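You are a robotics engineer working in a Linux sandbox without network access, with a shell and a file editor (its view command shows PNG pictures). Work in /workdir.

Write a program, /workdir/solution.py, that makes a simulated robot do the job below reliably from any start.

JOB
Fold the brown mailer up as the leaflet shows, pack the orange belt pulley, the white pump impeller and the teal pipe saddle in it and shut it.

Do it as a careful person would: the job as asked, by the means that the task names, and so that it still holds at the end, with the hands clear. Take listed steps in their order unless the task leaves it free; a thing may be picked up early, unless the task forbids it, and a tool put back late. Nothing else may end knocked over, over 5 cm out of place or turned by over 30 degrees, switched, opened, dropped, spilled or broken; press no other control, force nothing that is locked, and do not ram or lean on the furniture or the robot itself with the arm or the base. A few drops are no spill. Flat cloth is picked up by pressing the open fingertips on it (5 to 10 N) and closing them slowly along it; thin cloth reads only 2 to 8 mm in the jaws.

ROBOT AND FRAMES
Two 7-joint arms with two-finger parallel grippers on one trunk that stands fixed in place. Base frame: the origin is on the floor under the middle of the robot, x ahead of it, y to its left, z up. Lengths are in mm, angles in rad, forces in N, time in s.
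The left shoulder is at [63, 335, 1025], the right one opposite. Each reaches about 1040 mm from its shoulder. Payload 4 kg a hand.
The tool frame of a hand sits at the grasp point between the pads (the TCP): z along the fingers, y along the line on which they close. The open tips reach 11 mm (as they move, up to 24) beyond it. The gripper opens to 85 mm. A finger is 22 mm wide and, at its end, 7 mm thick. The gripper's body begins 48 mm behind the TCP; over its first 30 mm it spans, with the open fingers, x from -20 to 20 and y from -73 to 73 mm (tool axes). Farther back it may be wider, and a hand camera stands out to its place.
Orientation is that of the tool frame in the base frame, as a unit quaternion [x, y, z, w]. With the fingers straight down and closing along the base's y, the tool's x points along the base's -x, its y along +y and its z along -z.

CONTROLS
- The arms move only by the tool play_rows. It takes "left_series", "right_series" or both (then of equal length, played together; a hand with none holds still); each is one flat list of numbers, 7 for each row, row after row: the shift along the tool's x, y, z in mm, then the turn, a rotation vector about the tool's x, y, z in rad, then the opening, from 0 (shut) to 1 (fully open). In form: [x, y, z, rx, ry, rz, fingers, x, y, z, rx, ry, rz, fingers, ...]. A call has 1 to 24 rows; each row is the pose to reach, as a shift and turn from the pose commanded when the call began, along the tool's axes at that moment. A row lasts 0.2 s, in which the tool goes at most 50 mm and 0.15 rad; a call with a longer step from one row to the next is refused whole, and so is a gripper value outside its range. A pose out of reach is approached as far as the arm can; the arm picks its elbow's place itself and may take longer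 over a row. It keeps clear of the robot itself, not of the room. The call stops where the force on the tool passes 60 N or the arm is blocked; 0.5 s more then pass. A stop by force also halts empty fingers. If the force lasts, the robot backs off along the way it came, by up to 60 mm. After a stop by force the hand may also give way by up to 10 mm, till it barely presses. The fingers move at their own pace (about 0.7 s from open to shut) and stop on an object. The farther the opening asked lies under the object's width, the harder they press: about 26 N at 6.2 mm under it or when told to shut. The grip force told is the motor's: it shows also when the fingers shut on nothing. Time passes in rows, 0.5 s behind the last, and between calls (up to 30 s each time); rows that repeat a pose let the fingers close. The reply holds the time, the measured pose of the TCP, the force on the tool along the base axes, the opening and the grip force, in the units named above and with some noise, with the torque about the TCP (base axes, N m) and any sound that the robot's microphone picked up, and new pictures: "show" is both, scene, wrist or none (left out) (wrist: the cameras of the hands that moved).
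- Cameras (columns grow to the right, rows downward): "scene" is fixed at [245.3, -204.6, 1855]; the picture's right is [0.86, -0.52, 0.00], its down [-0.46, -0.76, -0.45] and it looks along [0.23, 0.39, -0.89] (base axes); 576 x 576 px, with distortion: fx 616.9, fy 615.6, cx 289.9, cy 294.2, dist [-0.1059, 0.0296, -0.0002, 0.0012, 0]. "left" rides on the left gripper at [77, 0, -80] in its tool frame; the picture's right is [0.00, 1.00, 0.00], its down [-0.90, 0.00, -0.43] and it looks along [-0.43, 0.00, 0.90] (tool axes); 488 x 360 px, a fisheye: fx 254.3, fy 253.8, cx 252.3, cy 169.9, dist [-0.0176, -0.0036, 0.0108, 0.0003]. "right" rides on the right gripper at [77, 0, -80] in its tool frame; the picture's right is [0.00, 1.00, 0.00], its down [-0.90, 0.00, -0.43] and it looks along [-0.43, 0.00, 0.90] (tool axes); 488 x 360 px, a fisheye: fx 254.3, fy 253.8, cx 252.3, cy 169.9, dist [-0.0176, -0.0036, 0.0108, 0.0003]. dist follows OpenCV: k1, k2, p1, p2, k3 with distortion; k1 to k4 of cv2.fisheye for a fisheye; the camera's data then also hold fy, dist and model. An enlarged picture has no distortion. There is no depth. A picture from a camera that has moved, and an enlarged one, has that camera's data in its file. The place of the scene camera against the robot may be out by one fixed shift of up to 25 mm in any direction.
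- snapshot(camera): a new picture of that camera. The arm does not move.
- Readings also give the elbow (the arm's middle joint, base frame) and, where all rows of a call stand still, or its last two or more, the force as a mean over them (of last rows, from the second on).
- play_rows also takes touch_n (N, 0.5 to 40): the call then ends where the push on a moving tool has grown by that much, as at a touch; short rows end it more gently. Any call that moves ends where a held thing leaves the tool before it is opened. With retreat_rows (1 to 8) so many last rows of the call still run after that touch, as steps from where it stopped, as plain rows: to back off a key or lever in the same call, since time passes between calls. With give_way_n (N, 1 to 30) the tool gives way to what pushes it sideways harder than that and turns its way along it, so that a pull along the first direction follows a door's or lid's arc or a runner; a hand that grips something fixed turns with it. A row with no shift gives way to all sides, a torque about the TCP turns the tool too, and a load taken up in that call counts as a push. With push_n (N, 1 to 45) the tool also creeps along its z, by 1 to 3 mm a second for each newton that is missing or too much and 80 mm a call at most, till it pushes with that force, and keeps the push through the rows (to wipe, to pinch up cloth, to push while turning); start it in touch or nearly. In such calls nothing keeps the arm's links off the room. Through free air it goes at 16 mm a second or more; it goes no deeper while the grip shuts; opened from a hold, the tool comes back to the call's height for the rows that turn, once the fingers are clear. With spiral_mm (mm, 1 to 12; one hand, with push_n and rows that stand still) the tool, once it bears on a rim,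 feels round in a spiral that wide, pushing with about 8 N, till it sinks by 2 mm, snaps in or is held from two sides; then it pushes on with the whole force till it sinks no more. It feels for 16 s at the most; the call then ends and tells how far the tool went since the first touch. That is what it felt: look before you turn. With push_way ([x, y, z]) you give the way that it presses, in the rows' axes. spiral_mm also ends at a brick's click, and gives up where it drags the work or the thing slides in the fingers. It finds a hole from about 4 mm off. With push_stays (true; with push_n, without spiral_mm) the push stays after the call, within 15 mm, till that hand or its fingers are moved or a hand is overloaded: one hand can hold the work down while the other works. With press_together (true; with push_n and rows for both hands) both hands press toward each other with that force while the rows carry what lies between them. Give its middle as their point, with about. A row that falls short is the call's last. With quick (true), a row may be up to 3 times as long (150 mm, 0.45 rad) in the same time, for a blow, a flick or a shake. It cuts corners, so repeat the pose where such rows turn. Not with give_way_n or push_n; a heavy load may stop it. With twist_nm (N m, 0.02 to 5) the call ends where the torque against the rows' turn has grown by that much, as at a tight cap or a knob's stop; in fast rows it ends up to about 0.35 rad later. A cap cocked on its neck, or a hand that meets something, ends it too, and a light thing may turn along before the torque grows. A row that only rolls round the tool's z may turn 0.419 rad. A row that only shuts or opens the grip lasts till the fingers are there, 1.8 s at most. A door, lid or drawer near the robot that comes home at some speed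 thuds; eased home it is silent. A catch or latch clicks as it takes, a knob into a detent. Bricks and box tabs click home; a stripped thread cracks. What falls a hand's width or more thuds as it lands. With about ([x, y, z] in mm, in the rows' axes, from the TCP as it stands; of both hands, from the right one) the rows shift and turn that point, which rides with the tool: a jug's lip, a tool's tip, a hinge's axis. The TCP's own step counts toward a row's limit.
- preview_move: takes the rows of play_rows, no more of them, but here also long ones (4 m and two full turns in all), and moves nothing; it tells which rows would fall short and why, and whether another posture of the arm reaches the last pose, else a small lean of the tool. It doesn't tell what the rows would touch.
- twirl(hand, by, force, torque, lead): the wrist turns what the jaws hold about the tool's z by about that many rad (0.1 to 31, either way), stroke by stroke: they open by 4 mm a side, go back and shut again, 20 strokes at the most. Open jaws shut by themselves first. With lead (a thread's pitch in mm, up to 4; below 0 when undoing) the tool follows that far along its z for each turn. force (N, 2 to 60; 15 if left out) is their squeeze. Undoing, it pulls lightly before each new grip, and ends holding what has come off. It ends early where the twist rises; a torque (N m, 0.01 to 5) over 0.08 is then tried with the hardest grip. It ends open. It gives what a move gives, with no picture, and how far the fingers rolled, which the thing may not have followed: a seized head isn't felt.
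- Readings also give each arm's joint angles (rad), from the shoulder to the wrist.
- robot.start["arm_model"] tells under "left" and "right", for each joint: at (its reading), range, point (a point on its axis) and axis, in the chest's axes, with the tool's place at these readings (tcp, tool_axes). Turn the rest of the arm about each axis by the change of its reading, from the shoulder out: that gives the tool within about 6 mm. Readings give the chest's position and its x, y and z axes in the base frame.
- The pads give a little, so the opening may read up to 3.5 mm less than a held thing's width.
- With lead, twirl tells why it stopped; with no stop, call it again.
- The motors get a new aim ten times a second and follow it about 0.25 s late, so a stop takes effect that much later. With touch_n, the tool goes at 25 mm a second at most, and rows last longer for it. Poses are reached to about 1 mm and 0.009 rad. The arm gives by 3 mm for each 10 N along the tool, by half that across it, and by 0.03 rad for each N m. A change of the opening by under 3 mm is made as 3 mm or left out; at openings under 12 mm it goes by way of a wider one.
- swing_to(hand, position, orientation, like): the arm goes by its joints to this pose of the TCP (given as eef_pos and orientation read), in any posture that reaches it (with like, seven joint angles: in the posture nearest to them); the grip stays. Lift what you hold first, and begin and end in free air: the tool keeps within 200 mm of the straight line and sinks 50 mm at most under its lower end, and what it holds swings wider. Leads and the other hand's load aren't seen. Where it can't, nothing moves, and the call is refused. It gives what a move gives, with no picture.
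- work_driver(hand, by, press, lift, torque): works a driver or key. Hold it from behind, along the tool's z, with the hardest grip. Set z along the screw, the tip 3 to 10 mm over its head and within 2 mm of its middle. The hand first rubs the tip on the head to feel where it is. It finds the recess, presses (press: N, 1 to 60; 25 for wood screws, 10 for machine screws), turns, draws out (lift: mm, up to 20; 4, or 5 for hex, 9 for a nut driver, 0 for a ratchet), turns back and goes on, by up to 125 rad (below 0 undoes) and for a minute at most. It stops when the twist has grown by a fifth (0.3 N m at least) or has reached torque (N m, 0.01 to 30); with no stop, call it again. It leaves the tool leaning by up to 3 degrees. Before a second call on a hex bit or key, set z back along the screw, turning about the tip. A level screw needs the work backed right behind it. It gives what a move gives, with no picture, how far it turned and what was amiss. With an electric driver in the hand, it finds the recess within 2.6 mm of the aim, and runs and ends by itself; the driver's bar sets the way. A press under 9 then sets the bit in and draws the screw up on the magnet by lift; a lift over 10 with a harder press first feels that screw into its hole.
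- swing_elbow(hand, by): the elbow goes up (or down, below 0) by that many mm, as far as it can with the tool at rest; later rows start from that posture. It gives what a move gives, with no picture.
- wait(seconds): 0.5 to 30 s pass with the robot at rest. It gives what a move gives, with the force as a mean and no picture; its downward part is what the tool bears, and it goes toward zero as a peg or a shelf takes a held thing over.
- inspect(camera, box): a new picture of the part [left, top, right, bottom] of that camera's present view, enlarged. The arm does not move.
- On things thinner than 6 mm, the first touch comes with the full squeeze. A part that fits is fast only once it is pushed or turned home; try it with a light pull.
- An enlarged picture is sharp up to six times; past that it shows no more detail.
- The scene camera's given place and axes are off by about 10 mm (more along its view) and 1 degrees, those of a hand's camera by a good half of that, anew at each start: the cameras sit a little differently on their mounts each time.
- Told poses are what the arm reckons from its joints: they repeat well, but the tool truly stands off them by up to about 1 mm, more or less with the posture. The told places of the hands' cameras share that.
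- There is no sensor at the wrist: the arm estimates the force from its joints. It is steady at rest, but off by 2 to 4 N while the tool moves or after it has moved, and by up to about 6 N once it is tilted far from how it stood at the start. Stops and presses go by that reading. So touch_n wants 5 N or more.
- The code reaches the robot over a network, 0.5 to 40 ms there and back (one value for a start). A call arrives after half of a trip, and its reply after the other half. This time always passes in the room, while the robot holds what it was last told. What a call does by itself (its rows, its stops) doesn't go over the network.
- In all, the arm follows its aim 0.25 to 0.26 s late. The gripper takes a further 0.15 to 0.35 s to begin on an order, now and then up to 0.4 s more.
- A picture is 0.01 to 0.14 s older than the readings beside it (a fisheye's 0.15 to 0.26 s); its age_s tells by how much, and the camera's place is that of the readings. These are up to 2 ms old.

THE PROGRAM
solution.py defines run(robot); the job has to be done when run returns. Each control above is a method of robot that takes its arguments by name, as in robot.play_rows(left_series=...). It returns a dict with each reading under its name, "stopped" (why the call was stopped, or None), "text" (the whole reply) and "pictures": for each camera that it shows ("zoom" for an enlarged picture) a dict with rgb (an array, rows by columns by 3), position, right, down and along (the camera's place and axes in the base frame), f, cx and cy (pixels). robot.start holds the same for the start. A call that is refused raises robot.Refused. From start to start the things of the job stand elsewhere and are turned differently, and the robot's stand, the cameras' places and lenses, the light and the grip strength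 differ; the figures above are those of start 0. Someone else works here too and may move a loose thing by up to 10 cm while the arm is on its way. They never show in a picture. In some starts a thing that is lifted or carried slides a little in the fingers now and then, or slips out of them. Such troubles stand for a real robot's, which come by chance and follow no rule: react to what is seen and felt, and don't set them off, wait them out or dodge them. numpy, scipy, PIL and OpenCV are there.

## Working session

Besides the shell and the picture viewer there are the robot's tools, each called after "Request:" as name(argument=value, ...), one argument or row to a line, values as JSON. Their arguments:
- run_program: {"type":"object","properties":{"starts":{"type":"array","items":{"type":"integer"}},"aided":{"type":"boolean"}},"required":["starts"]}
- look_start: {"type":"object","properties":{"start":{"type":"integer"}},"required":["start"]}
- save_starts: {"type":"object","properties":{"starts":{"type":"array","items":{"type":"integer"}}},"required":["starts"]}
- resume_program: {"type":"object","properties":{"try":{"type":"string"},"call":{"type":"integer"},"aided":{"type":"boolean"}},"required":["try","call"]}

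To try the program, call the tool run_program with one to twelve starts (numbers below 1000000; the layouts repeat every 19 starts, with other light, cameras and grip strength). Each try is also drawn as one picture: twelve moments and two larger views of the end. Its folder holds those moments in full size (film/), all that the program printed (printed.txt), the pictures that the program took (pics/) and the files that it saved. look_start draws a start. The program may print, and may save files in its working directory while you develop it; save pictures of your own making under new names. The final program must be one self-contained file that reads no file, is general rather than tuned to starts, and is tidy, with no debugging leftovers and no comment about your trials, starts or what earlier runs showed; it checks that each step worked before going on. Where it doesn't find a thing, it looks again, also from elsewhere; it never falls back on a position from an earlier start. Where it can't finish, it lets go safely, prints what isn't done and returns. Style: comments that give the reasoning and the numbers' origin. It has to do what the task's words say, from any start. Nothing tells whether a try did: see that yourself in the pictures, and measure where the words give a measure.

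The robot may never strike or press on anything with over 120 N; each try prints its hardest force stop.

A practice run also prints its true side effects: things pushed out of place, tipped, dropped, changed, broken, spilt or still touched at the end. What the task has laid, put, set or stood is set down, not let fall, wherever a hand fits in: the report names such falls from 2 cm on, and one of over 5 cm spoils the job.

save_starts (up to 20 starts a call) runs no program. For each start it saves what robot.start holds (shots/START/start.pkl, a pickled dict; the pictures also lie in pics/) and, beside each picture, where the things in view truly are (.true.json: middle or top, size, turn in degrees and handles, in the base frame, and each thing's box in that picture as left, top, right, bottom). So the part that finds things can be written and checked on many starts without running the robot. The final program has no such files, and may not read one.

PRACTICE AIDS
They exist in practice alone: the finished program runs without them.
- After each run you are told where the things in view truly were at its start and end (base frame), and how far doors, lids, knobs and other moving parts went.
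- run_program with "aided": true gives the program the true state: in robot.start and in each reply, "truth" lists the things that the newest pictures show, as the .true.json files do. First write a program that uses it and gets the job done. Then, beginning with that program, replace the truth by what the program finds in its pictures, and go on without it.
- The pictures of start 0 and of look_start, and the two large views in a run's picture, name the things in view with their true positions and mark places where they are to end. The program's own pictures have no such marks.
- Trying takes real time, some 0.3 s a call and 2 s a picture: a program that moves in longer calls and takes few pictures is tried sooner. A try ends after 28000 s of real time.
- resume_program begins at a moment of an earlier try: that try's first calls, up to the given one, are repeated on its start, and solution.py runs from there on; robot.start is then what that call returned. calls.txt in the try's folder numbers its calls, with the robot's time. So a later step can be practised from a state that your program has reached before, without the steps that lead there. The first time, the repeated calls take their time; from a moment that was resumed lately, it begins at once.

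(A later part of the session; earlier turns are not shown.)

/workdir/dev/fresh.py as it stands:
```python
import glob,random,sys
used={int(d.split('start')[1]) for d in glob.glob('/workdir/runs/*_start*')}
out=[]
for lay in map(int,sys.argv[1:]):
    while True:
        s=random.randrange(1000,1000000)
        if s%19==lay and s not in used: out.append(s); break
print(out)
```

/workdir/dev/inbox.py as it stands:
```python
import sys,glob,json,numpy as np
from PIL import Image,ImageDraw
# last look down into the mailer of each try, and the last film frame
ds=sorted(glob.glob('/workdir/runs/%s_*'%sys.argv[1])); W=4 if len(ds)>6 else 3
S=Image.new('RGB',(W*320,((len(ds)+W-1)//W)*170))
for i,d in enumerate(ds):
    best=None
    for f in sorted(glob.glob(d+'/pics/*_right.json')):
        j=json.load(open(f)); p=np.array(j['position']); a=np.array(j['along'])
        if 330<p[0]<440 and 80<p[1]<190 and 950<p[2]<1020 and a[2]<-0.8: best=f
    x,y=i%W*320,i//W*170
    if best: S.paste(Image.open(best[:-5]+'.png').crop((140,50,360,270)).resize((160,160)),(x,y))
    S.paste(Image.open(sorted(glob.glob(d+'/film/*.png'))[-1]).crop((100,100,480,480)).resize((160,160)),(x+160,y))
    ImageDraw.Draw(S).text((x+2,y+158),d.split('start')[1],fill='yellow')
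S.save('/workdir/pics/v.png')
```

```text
truly, at the start (base frame, mm): brown mailer middle [349.0, 47.0, 741.0], turned -96.0 degrees; orange belt pulley middle [374.0, -289.0, 752.0], turned -56.0 degrees; brown mailer inside top [353.0, 47.0, 743.0], turned -96.0 degrees; white pump impeller middle [431.0, -249.0, 752.0], turned -56.0 degrees; teal pipe saddle middle [489.0, -210.0, 752.0], turned -56.0 degrees; brown mailer left lid wing middle [528.0, 130.0, 741.0], turned to 0.0 degrees (shut 90.0, open 0.0); brown mailer lid middle [517.0, 29.0, 741.0], turned to -0.0 degrees (shut 90.0, open 0.0); brown mailer tuck flap middle [597.0, 20.0, 741.0], turned to -0.0 degrees (shut 90.0, open 0.0); brown mailer back wall middle [434.0, 38.0, 741.0], turned to -0.0 degrees (shut 90.0, open 0.0); brown mailer left back ear middle [444.0, 145.0, 741.0], turned to 0.0 degrees (shut 90.0, open 0.0); brown mailer right lid wing middle [505.0, -73.0, 741.0], turned to 0.0 degrees (shut 90.0, open 0.0); brown mailer right back ear middle [420.0, -69.0, 741.0], turned to 0.0 degrees (shut 90.0, open 0.0); brown mailer left outer wall middle [362.0, 169.0, 741.0], turned to -0.0 degrees (shut 90.0, open 0.0); brown mailer left wall top middle [366.0, 206.0, 741.0], turned to -0.0 degrees (shut 90.0, open 0.0); brown mailer left inner wall middle [370.0, 242.0, 741.0], turned to -0.0 degrees (shut 90.0, open 0.0); grey order tray middle [431.0, -249.0, 744.0], turned -56.0 degrees
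truly, at the end (base frame, mm): brown mailer middle [485.0, 108.0, 741.0], turned -91.0 degrees; orange belt pulley middle [498.0, 66.0, 751.0], turned 2.0 degrees; brown mailer inside top [489.0, 108.0, 743.0], turned -91.0 degrees; teal pipe saddle middle [459.0, 107.0, 751.0], turned 89.0 degrees; grey order tray middle [431.0, -249.0, 744.0], turned -56.0 degrees; blue cloth middle [614.0, 565.0, 763.0], its own corners [[537.0, 589.0, 741.0], [544.0, 476.0, 747.0], [691.0, 599.0, 741.0], [598.0, 627.0, 758.0]], 21% lying open; brown mailer right wall top middle [483.0, 23.0, 809.0], turned to 90.7 degrees (shut 90.0, open 0.0); brown mailer left wall top middle [486.0, 193.0, 809.0], turned to 92.8 degrees (shut 90.0, open 0.0); brown mailer right outer wall middle [483.0, 19.0, 776.0], turned to 89.6 degrees (shut 90.0, open 0.0); brown mailer left outer wall middle [486.0, 196.0, 776.0], turned to 89.6 degrees (shut 90.0, open 0.0); brown mailer right lid wing middle [485.0, 31.0, 782.0], turned to 89.1 degrees (shut 90.0, open 0.0); brown mailer right inner wall middle [483.0, 27.0, 776.0], turned to 88.7 degrees (shut 90.0, open 0.0); brown mailer left lid wing middle [488.0, 185.0, 782.0], turned to 89.5 degrees (shut 90.0, open 0.0); brown mailer left inner wall middle [486.0, 189.0, 776.0], turned to 86.6 degrees (shut 90.0, open 0.0)
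truly, parts that move: brown mailer left lid wing turns from 90 (shut) to 0 (open) degrees: 0 at the start, 0 to 153.6 on the way, 89.5 at the end; brown mailer lid turns from 90 (shut) to 0 (open) degrees: -0 at the start, -30.3 to 91.5 on the way, 91.4 at the end; brown mailer tuck flap turns from 90 (shut) to 0 (open) degrees: -0 at the start, -1.6 to 124.7 on the way, 88.2 at the end; brown mailer back wall turns from 90 (shut) to 0 (open) degrees: -0 at the start, -0 to 153.5 on the way, 91.1 at the end; brown mailer left back ear turns from 90 (shut) to 0 (open) degrees: 0 at the start, -47.7 to 157.1 on the way, 89.5 at the end; brown mailer right lid wing turns from 90 (shut) to 0 (open) degrees: 0 at the start, -10.2 to 152 on the way, 89.1 at the end; brown mailer right back ear turns from 90 (shut) to 0 (open) degrees: 0 at the start, -47.7 to 154.7 on the way, 89.5 at the end; brown mailer left outer wall turns from 90 (shut) to 0 (open) degrees: -0 at the start, -0 to 90.3 on the way, 89.6 at the end
The mailer is folded, packed and shut.

start 664629: the program ran to its end; ended at 869 s after 401 calls; force stops 0; side effects: none; picture: runs/114_start664629/film.png
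truly, at the start (base frame, mm): brown mailer middle [430.0, 184.0, 741.0], turned -43.0 degrees; orange belt pulley middle [416.0, -165.0, 752.0], turned 5.0 degrees; brown mailer inside top [433.0, 187.0, 743.0], turned -43.0 degrees; white pump impeller middle [410.0, -95.0, 752.0], turned 5.0 degrees; teal pipe saddle middle [403.0, -26.0, 752.0], turned 5.0 degrees; brown mailer back wall middle [488.0, 246.0, 741.0], turned to -0.0 degrees (shut 90.0, open 0.0); brown mailer lid middle [546.0, 307.0, 741.0], turned to -0.0 degrees (shut 90.0, open 0.0); brown mailer right back ear middle [566.0, 171.0, 741.0], turned to 0.0 degrees (shut 90.0, open 0.0); brown mailer left back ear middle [409.0, 319.0, 741.0], turned to 0.0 degrees (shut 90.0, open 0.0); brown mailer right lid wing middle [620.0, 237.0, 741.0], turned to 0.0 degrees (shut 90.0, open 0.0); brown mailer right outer wall middle [519.0, 100.0, 741.0], turned to -0.0 degrees (shut 90.0, open 0.0); brown mailer left lid wing middle [471.0, 377.0, 741.0], turned to 0.0 degrees (shut 90.0, open 0.0); brown mailer left outer wall middle [340.0, 267.0, 741.0], turned to -0.0 degrees (shut 90.0, open 0.0); brown mailer front wall middle [372.0, 121.0, 741.0], turned to 0.0 degrees (shut 90.0, open 0.0); brown mailer right wall top middle [547.0, 74.0, 741.0], turned to -0.0 degrees (shut 90.0, open 0.0); brown mailer tuck flap middle [600.0, 366.0, 741.0], turned to -0.0 degrees (shut 90.0, open 0.0)
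truly, at the end (base frame, mm): brown mailer middle [491.0, 147.0, 741.0], turned -90.0 degrees; orange belt pulley middle [507.0, 106.0, 751.0], turned 32.0 degrees; brown mailer inside top [495.0, 147.0, 743.0], turned -90.0 degrees; teal pipe saddle middle [464.0, 146.0, 751.0], turned 90.0 degrees; grey order tray middle [410.0, -95.0, 744.0], turned 5.0 degrees; brown mailer left wall top middle [491.0, 232.0, 809.0], turned to 92.5 degrees (shut 90.0, open 0.0); brown mailer right wall top middle [491.0, 62.0, 809.0], turned to 91.2 degrees (shut 90.0, open 0.0); blue cloth middle [663.0, 715.0, 763.0], its own corners [[587.0, 739.0, 741.0], [594.0, 626.0, 747.0], [741.0, 749.0, 741.0], [648.0, 777.0, 758.0]], 21% lying open; brown mailer left outer wall middle [491.0, 236.0, 776.0], turned to 89.6 degrees (shut 90.0, open 0.0); brown mailer right outer wall middle [491.0, 58.0, 776.0], turned to 89.6 degrees (shut 90.0, open 0.0); brown mailer left lid wing middle [492.0, 224.0, 785.0], turned to 89.1 degrees (shut 90.0, open 0.0); brown mailer right lid wing middle [492.0, 70.0, 785.0], turned to 89.1 degrees (shut 90.0, open 0.0); brown mailer left inner wall middle [491.0, 228.0, 776.0], turned to 86.9 degrees (shut 90.0, open 0.0); brown mailer right inner wall middle [491.0, 66.0, 776.0], turned to 88.2 degrees (shut 90.0, open 0.0)
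truly, parts that move: brown mailer back wall turns from 90 (shut) to 0 (open) degrees: -0 at the start, -0 to 153.3 on the way, 91.1 at the end; brown mailer lid turns from 90 (shut) to 0 (open) degrees: -0 at the start, -29.8 to 88.8 on the way, 88.7 at the end; brown mailer right back ear turns from 90 (shut) to 0 (open) degrees: 0 at the start, -47 to 155.4 on the way, 89.4 at the end; brown mailer left back ear turns from 90 (shut) to 0 (open) degrees: 0 at the start, -47 to 153.9 on the way, 89.5 at the end; brown mailer right lid wing turns from 90 (shut) to 0 (open) degrees: 0 at the start, -10.5 to 151.2 on the way, 89.1 at the end; brown mailer right outer wall turns from 90 (shut) to 0 (open) degrees: -0 at the start, -0.1 to 90.4 on the way, 89.6 at the end; brown mailer left lid wing turns from 90 (shut) to 0 (open) degrees: 0 at the start, 0 to 149.3 on the way, 89.1 at the end; brown mailer left outer wall turns from 90 (shut) to 0 (open) degrees: -0 at the start, -0 to 90.3 on the way, 89.6 at the end
The mailer is folded, packed and shut.

start 546374: the program ran to its end; ended at 851 s after 401 calls; force stops 0; side effects: none; picture: runs/114_start546374/film.png
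truly, at the start (base frame, mm): brown mailer middle [385.0, 143.0, 741.0], turned -36.0 degrees; orange belt pulley middle [521.0, -115.0, 752.0], turned -172.0 degrees; brown mailer inside top [388.0, 147.0, 743.0], turned -36.0 degrees; white pump impeller middle [530.0, -185.0, 752.0], turned -172.0 degrees; teal pipe saddle middle [539.0, -254.0, 752.0], turned -172.0 degrees; brown mailer right back ear middle [522.0, 147.0, 741.0], turned to 0.0 degrees (shut 90.0, open 0.0); brown mailer right lid wing middle [568.0, 218.0, 741.0], turned to 0.0 degrees (shut 90.0, open 0.0); brown mailer back wall middle [436.0, 212.0, 741.0], turned to -0.0 degrees (shut 90.0, open 0.0); brown mailer lid middle [486.0, 280.0, 741.0], turned to -0.0 degrees (shut 90.0, open 0.0); grey order tray middle [530.0, -185.0, 744.0], turned -172.0 degrees; brown mailer right outer wall middle [484.0, 70.0, 741.0], turned to -0.0 degrees (shut 90.0, open 0.0); brown mailer tuck flap middle [534.0, 344.0, 741.0], turned to -0.0 degrees (shut 90.0, open 0.0); brown mailer right wall top middle [514.0, 48.0, 741.0], turned to -0.0 degrees (shut 90.0, open 0.0); brown mailer left lid wing middle [404.0, 340.0, 741.0], turned to 0.0 degrees (shut 90.0, open 0.0); brown mailer left back ear middle [349.0, 275.0, 741.0], turned to 0.0 degrees (shut 90.0, open 0.0); brown mailer right inner wall middle [543.0, 27.0, 741.0], turned to -0.0 degrees (shut 90.0, open 0.0)
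truly, at the end (base frame, mm): brown mailer middle [483.0, 110.0, 741.0], turned -91.0 degrees; orange belt pulley middle [499.0, 71.0, 751.0], turned -144.0 degrees; brown mailer inside top [487.0, 110.0, 743.0], turned -91.0 degrees; teal pipe saddle middle [468.0, 111.0, 751.0], turned -90.0 degrees; grey order tray middle [530.0, -185.0, 744.0], turned -172.0 degrees; blue cloth middle [619.0, 566.0, 762.0], its own corners [[537.0, 589.0, 741.0], [544.0, 477.0, 747.0], [692.0, 601.0, 741.0], [603.0, 628.0, 766.0]], 24% lying open; brown mailer right wall top middle [482.0, 25.0, 809.0], turned to 90.9 degrees (shut 90.0, open 0.0); brown mailer left wall top middle [484.0, 195.0, 809.0], turned to 92.3 degrees (shut 90.0, open 0.0); brown mailer right outer wall middle [482.0, 22.0, 776.0], turned to 89.6 degrees (shut 90.0, open 0.0); brown mailer left outer wall middle [484.0, 199.0, 776.0], turned to 89.6 degrees (shut 90.0, open 0.0); brown mailer right lid wing middle [484.0, 33.0, 782.0], turned to 90.2 degrees (shut 90.0, open 0.0); brown mailer right front ear middle [453.0, 25.0, 774.0], turned to 89.4 degrees (shut 90.0, open 0.0); brown mailer right inner wall middle [482.0, 29.0, 776.0], turned to 88.5 degrees (shut 90.0, open 0.0); brown mailer left lid wing middle [486.0, 187.0, 782.0], turned to 89.2 degrees (shut 90.0, open 0.0); brown mailer left inner wall middle [484.0, 191.0, 776.0], turned to 87.0 degrees (shut 90.0, open 0.0)
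truly, parts that move: brown mailer right back ear turns from 90 (shut) to 0 (open) degrees: 0 at the start, -47.2 to 157.8 on the way, 89.5 at the end; brown mailer right lid wing turns from 90 (shut) to 0 (open) degrees: 0 at the start, -11.9 to 154.3 on the way, 90.2 at the end; brown mailer back wall turns from 90 (shut) to 0 (open) degrees: -0 at the start, -0 to 153.3 on the way, 91.1 at the end; brown mailer lid turns from 90 (shut) to 0 (open) degrees: -0 at the start, -29.7 to 91.5 on the way, 91.4 at the end; brown mailer right outer wall turns from 90 (shut) to 0 (open) degrees: -0 at the start, -0.1 to 90.4 on the way, 89.6 at the end; brown mailer tuck flap turns from 90 (shut) to 0 (open) degrees: -0 at the start, -1.6 to 124.6 on the way, 88.3 at the end; brown mailer right wall top turns from 90 (shut) to 0 (open) degrees: -0 at the start, -0 to 98 on the way, 90.9 at the end; brown mailer left lid wing turns from 90 (shut) to 0 (open) degrees: 0 at the start, 0 to 152.1 on the way, 89.2 at the end
The mailer is folded, packed and shut.

start 658908: the program ran to its end; ended at 850 s after 393 calls; force stops 0; side effects: none; picture: runs/114_start658908/film.png
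truly, at the start (base frame, mm): brown mailer middle [454.0, 176.0, 741.0], turned -84.0 degrees; orange belt pulley middle [704.0, -168.0, 752.0], turned 92.0 degrees; brown mailer inside top [458.0, 176.0, 743.0], turned -84.0 degrees; white pump impeller middle [634.0, -171.0, 752.0], turned 92.0 degrees; teal pipe saddle middle [565.0, -173.0, 752.0], turned 92.0 degrees; brown mailer left outer wall middle [441.0, 297.0, 741.0], turned to -0.0 degrees (shut 90.0, open 0.0); brown mailer left back ear middle [526.0, 291.0, 741.0], turned to 0.0 degrees (shut 90.0, open 0.0); brown mailer left wall top middle [437.0, 335.0, 741.0], turned to -0.0 degrees (shut 90.0, open 0.0); grey order tray middle [634.0, -171.0, 744.0], turned 92.0 degrees; brown mailer back wall middle [539.0, 185.0, 741.0], turned to -0.0 degrees (shut 90.0, open 0.0); brown mailer left inner wall middle [433.0, 371.0, 741.0], turned to -0.0 degrees (shut 90.0, open 0.0); brown mailer left front ear middle [359.0, 274.0, 741.0], turned to -0.0 degrees (shut 90.0, open 0.0); brown mailer right inner wall middle [474.0, -20.0, 741.0], turned to -0.0 degrees (shut 90.0, open 0.0); brown mailer left lid wing middle [611.0, 295.0, 741.0], turned to 0.0 degrees (shut 90.0, open 0.0); brown mailer front wall middle [369.0, 167.0, 741.0], turned to -0.0 degrees (shut 90.0, open 0.0); brown mailer lid middle [622.0, 193.0, 741.0], turned to -0.0 degrees (shut 90.0, open 0.0)
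truly, at the end (base frame, mm): brown mailer middle [483.0, 110.0, 741.0], turned -91.0 degrees; orange belt pulley middle [497.0, 69.0, 751.0], turned -151.0 degrees; brown mailer inside top [487.0, 110.0, 743.0], turned -91.0 degrees; teal pipe saddle middle [464.0, 112.0, 751.0], turned -92.0 degrees; grey order tray middle [634.0, -171.0, 744.0], turned 92.0 degrees; brown mailer right wall top middle [482.0, 25.0, 809.0], turned to 90.7 degrees (shut 90.0, open 0.0); brown mailer left wall top middle [484.0, 195.0, 809.0], turned to 93.2 degrees (shut 90.0, open 0.0); brown mailer right outer wall middle [482.0, 22.0, 776.0], turned to 89.6 degrees (shut 90.0, open 0.0); brown mailer right lid wing middle [483.0, 33.0, 785.0], turned to 89.1 degrees (shut 90.0, open 0.0); brown mailer left outer wall middle [484.0, 199.0, 776.0], turned to 89.6 degrees (shut 90.0, open 0.0); brown mailer right inner wall middle [482.0, 29.0, 776.0], turned to 88.7 degrees (shut 90.0, open 0.0); brown mailer left lid wing middle [485.0, 187.0, 785.0], turned to 89.2 degrees (shut 90.0, open 0.0); brown mailer left inner wall middle [484.0, 191.0, 776.0], turned to 86.2 degrees (shut 90.0, open 0.0); blue cloth middle [763.0, 615.0, 763.0], its own corners [[687.0, 639.0, 741.0], [694.0, 526.0, 747.0], [841.0, 649.0, 741.0], [748.0, 677.0, 758.0]], 21% lying open
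truly, parts that move: brown mailer left outer wall turns from 90 (shut) to 0 (open) degrees: -0 at the start, -0 to 90.4 on the way, 89.6 at the end; brown mailer left back ear turns from 90 (shut) to 0 (open) degrees: 0 at the start, -48.5 to 155.1 on the way, 89.5 at the end; brown mailer left wall top turns from 90 (shut) to 0 (open) degrees: -0 at the start, -0 to 98.6 on the way, 93.2 at the end; brown mailer back wall turns from 90 (shut) to 0 (open) degrees: -0 at the start, -1.2 to 153.7 on the way, 91.1 at the end; brown mailer left inner wall turns from 90 (shut) to 0 (open) degrees: -0 at the start, -0 to 99.7 on the way, 86.2 at the end; brown mailer left front ear turns from 90 (shut) to 0 (open) degrees: -0 at the start, -0 to 157.7 on the way, 89.5 at the end; brown mailer right inner wall turns from 90 (shut) to 0 (open) degrees: -0 at the start, -0 to 109.6 on the way, 88.7 at the end; brown mailer left lid wing turns from 90 (shut) to 0 (open) degrees: 0 at the start, 0 to 152.8 on the way, 89.2 at the end
The mailer is folded, packed and shut.
```

```bash
cd /workdir; python3 dev/inbox.py 114
```

```text
(no output)
```

View /workdir/pics/v.png

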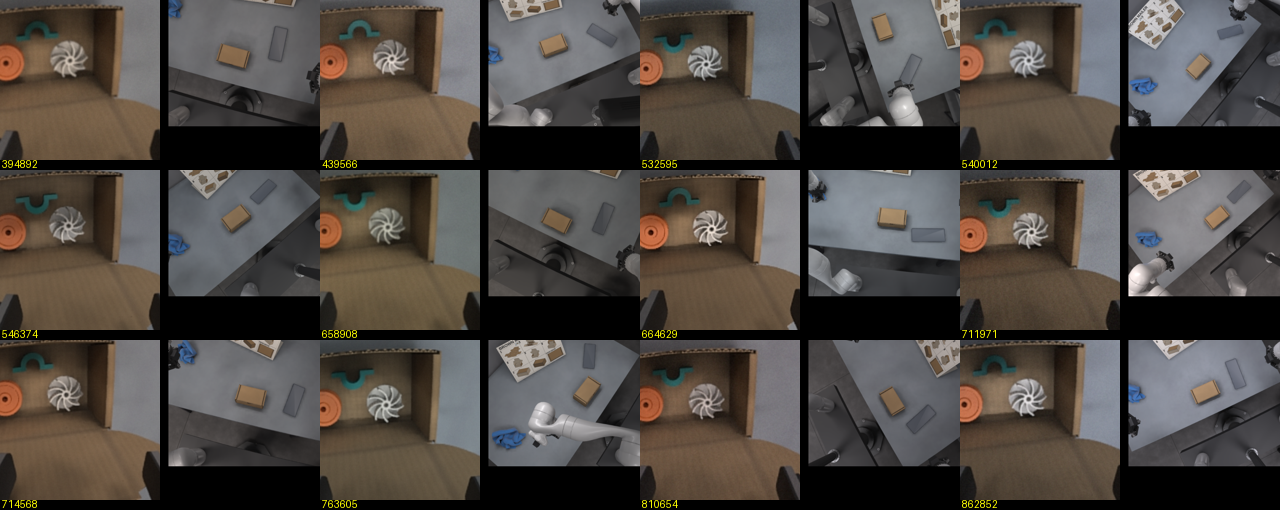

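View /workdir/runs/114_start546374/film.png

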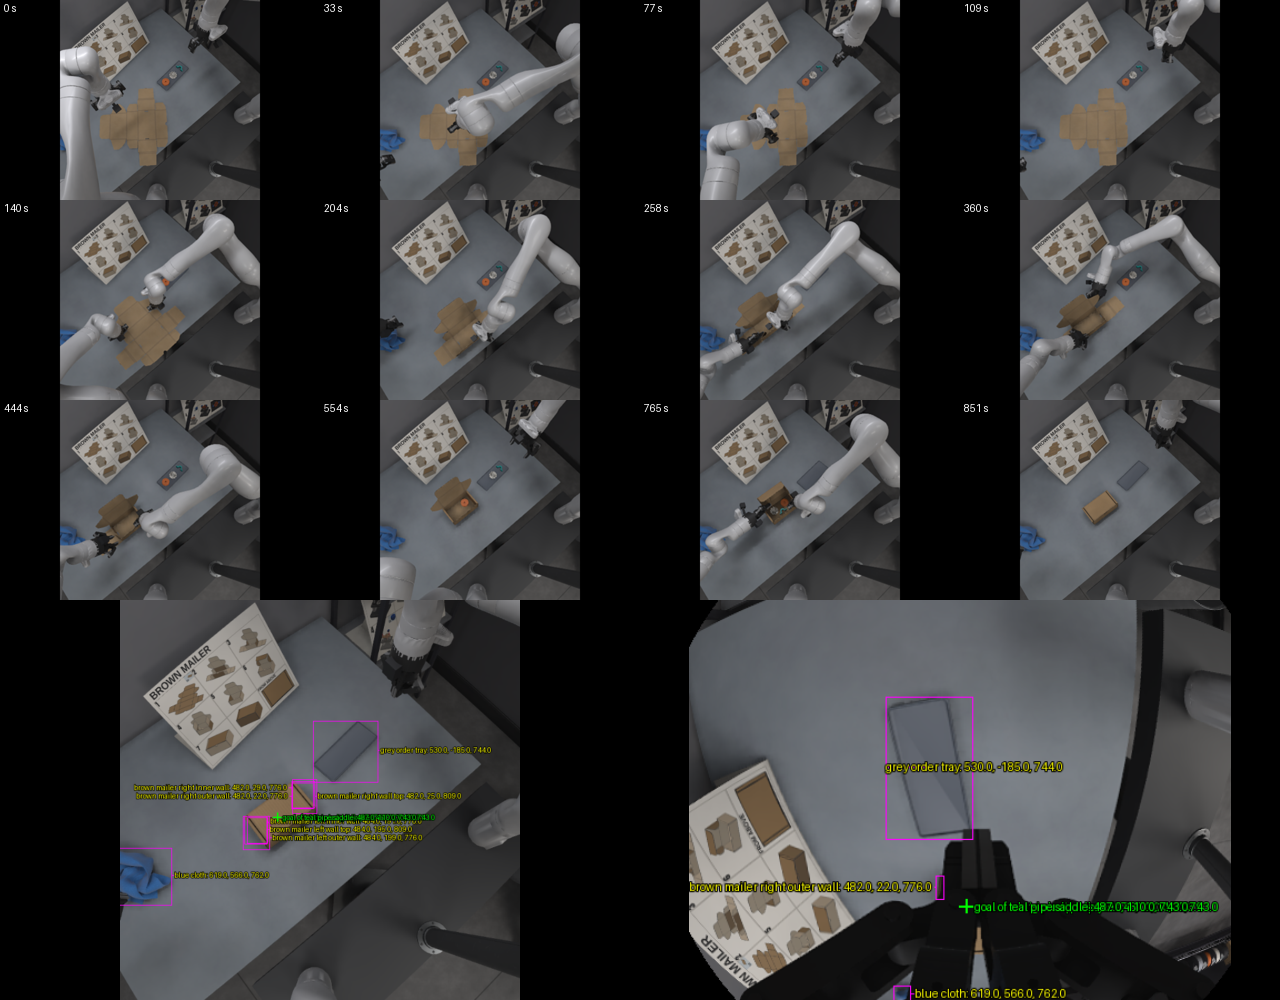

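```bash
cd /workdir && python3 -m pyflakes solution.py 2>&1 | head; awk 'length>120' solution.py | wc -l; grep -nE "open\(|pickle|truth|SPY|start [0-9]|run [0-9]|trial|TODO|debug" solution.py | head; grep -n "print(" solution.py; cat src/b_mailer.py | head -60
```

```text
python3.13: No module named pyflakes
0
455:                print(f"The {hand} arm tries another posture: {refusal}")
1502:                print(f"{name}: {trouble}")
1672:                print(f"The {hand} hand could not get right away: {trouble}")
1688:            print(f"Stopped: {trouble}. Not done: {'; '.join(what for what, _ in steps[n:])}.")
1691:    print("The mailer is folded, packed and shut.")


# ---------------------------------------------------------------- the mailer
# Its own axes: u along the long side, v toward the lid, z up from the table,
# with the origin under the middle of the floor panel. All sizes were measured
# on the flat blank.

CARD = 3.0
FLOOR_U, FLOOR_V = 88.3, 51.5            # creases round the floor
WALL = 68.0                              # crease to crease, all four walls
EAR_U, WING_U = 85.0, 77.0               # creases of the ears and the lid's wings
TOP_U, INNER_U = FLOOR_U + WALL, FLOOR_U + WALL + 7.0
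LID_V, TUCK_V = FLOOR_V + WALL, 219.0


def both_sides(half):
    return half + [(-u, v) for u, v in half[::-1]]


def cut_panels():
    """name: (parent, point on the crease, its axis, outline on the flat blank)."""
    panels = {
        "floor": (None, None, None, both_sides([(FLOOR_U, -FLOOR_V), (FLOOR_U, FLOOR_V)])),
        "front": ("floor", (0, -FLOOR_V), (-1, 0), both_sides([(86.5, -LID_V), (86.5, -FLOOR_V)])),
        "back": ("floor", (0, FLOOR_V), (1, 0), both_sides([(86.5, FLOOR_V), (86.5, LID_V)])),
        "lid": ("back", (0, LID_V), (1, 0), both_sides([(78.5, LID_V), (78.5, TUCK_V)])),
        "tuck": ("lid", (0, TUCK_V), (1, 0), both_sides(
            [(73.5, TUCK_V), (73.5, 259), (70.5, 270), (62.5, 278), (51.5, 281)])),
    }
    ear = [(EAR_U, 53.5), (131, 53.5), (135, 57), (135, 100), (110, 115.5), (EAR_U, 116.5)]
    flaps = [
        ("front ear", "front", EAR_U, [(u, -v) for u, v in ear[::-1]]),
        ("back ear", "back", EAR_U, ear),
        ("wing", "lid", WING_U, [(WING_U, 121), (86, 121.5), (100, 125.5), (113, 134),
                                 (126, 147), (138.5, 163.5), (138.5, 191), (WING_U, 213)]),
        ("outer", "floor", FLOOR_U, [(FLOOR_U, -52.5), (TOP_U, -52.5), (TOP_U, 52.5), (FLOOR_U, 52.5)]),
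        ("top", "outer", TOP_U, [(TOP_U, -48), (INNER_U, -48), (INNER_U, 48), (TOP_U, 48)]),
        ("inner", "top", INNER_U, [(INNER_U, -48), (231, -45), (231, 45), (INNER_U, 48)]),
    ]
    for hand, s in SIDE.items():
        for name, parent, at, outline in flaps:
            if parent in ("outer", "top"):
                parent = f"{hand} {parent}"
            panels[f"{hand} {name}"] = (parent, (s * at, 0), (0, -s),
                                        [(s * u, v) for u, v in outline[::s]])
    return panels


PANELS = cut_panels()
CREASES = [name for name in PANELS if name != "floor"]
RIM = np.array([(*point, 0.0) for *_, outline in PANELS.values()
                for a, b in zip(outline, outline[1:] + outline[:1]) for point in np.linspace(a, b, 4)])


class Mailer:
    """Where the mailer lies, and the angle of each crease (degrees from flat)."""

    def __init__(self, origin, yaw, angles=None):
        self.origin = np.array(origin, float)
        self.yaw = float(yaw)
```

```bash
cd /workdir && md5sum solution.py solution_114.py && wc -l solution.py && python3 dev/fresh.py 2 4 8 11 12 17 18
```

```text
302e23338722522c75a243a4b9ad6360  solution.py
302e23338722522c75a243a4b9ad6360  solution_114.py
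1691 solution.py
[230776, 377401, 308606, 507938, 86158, 111205, 430843]
```

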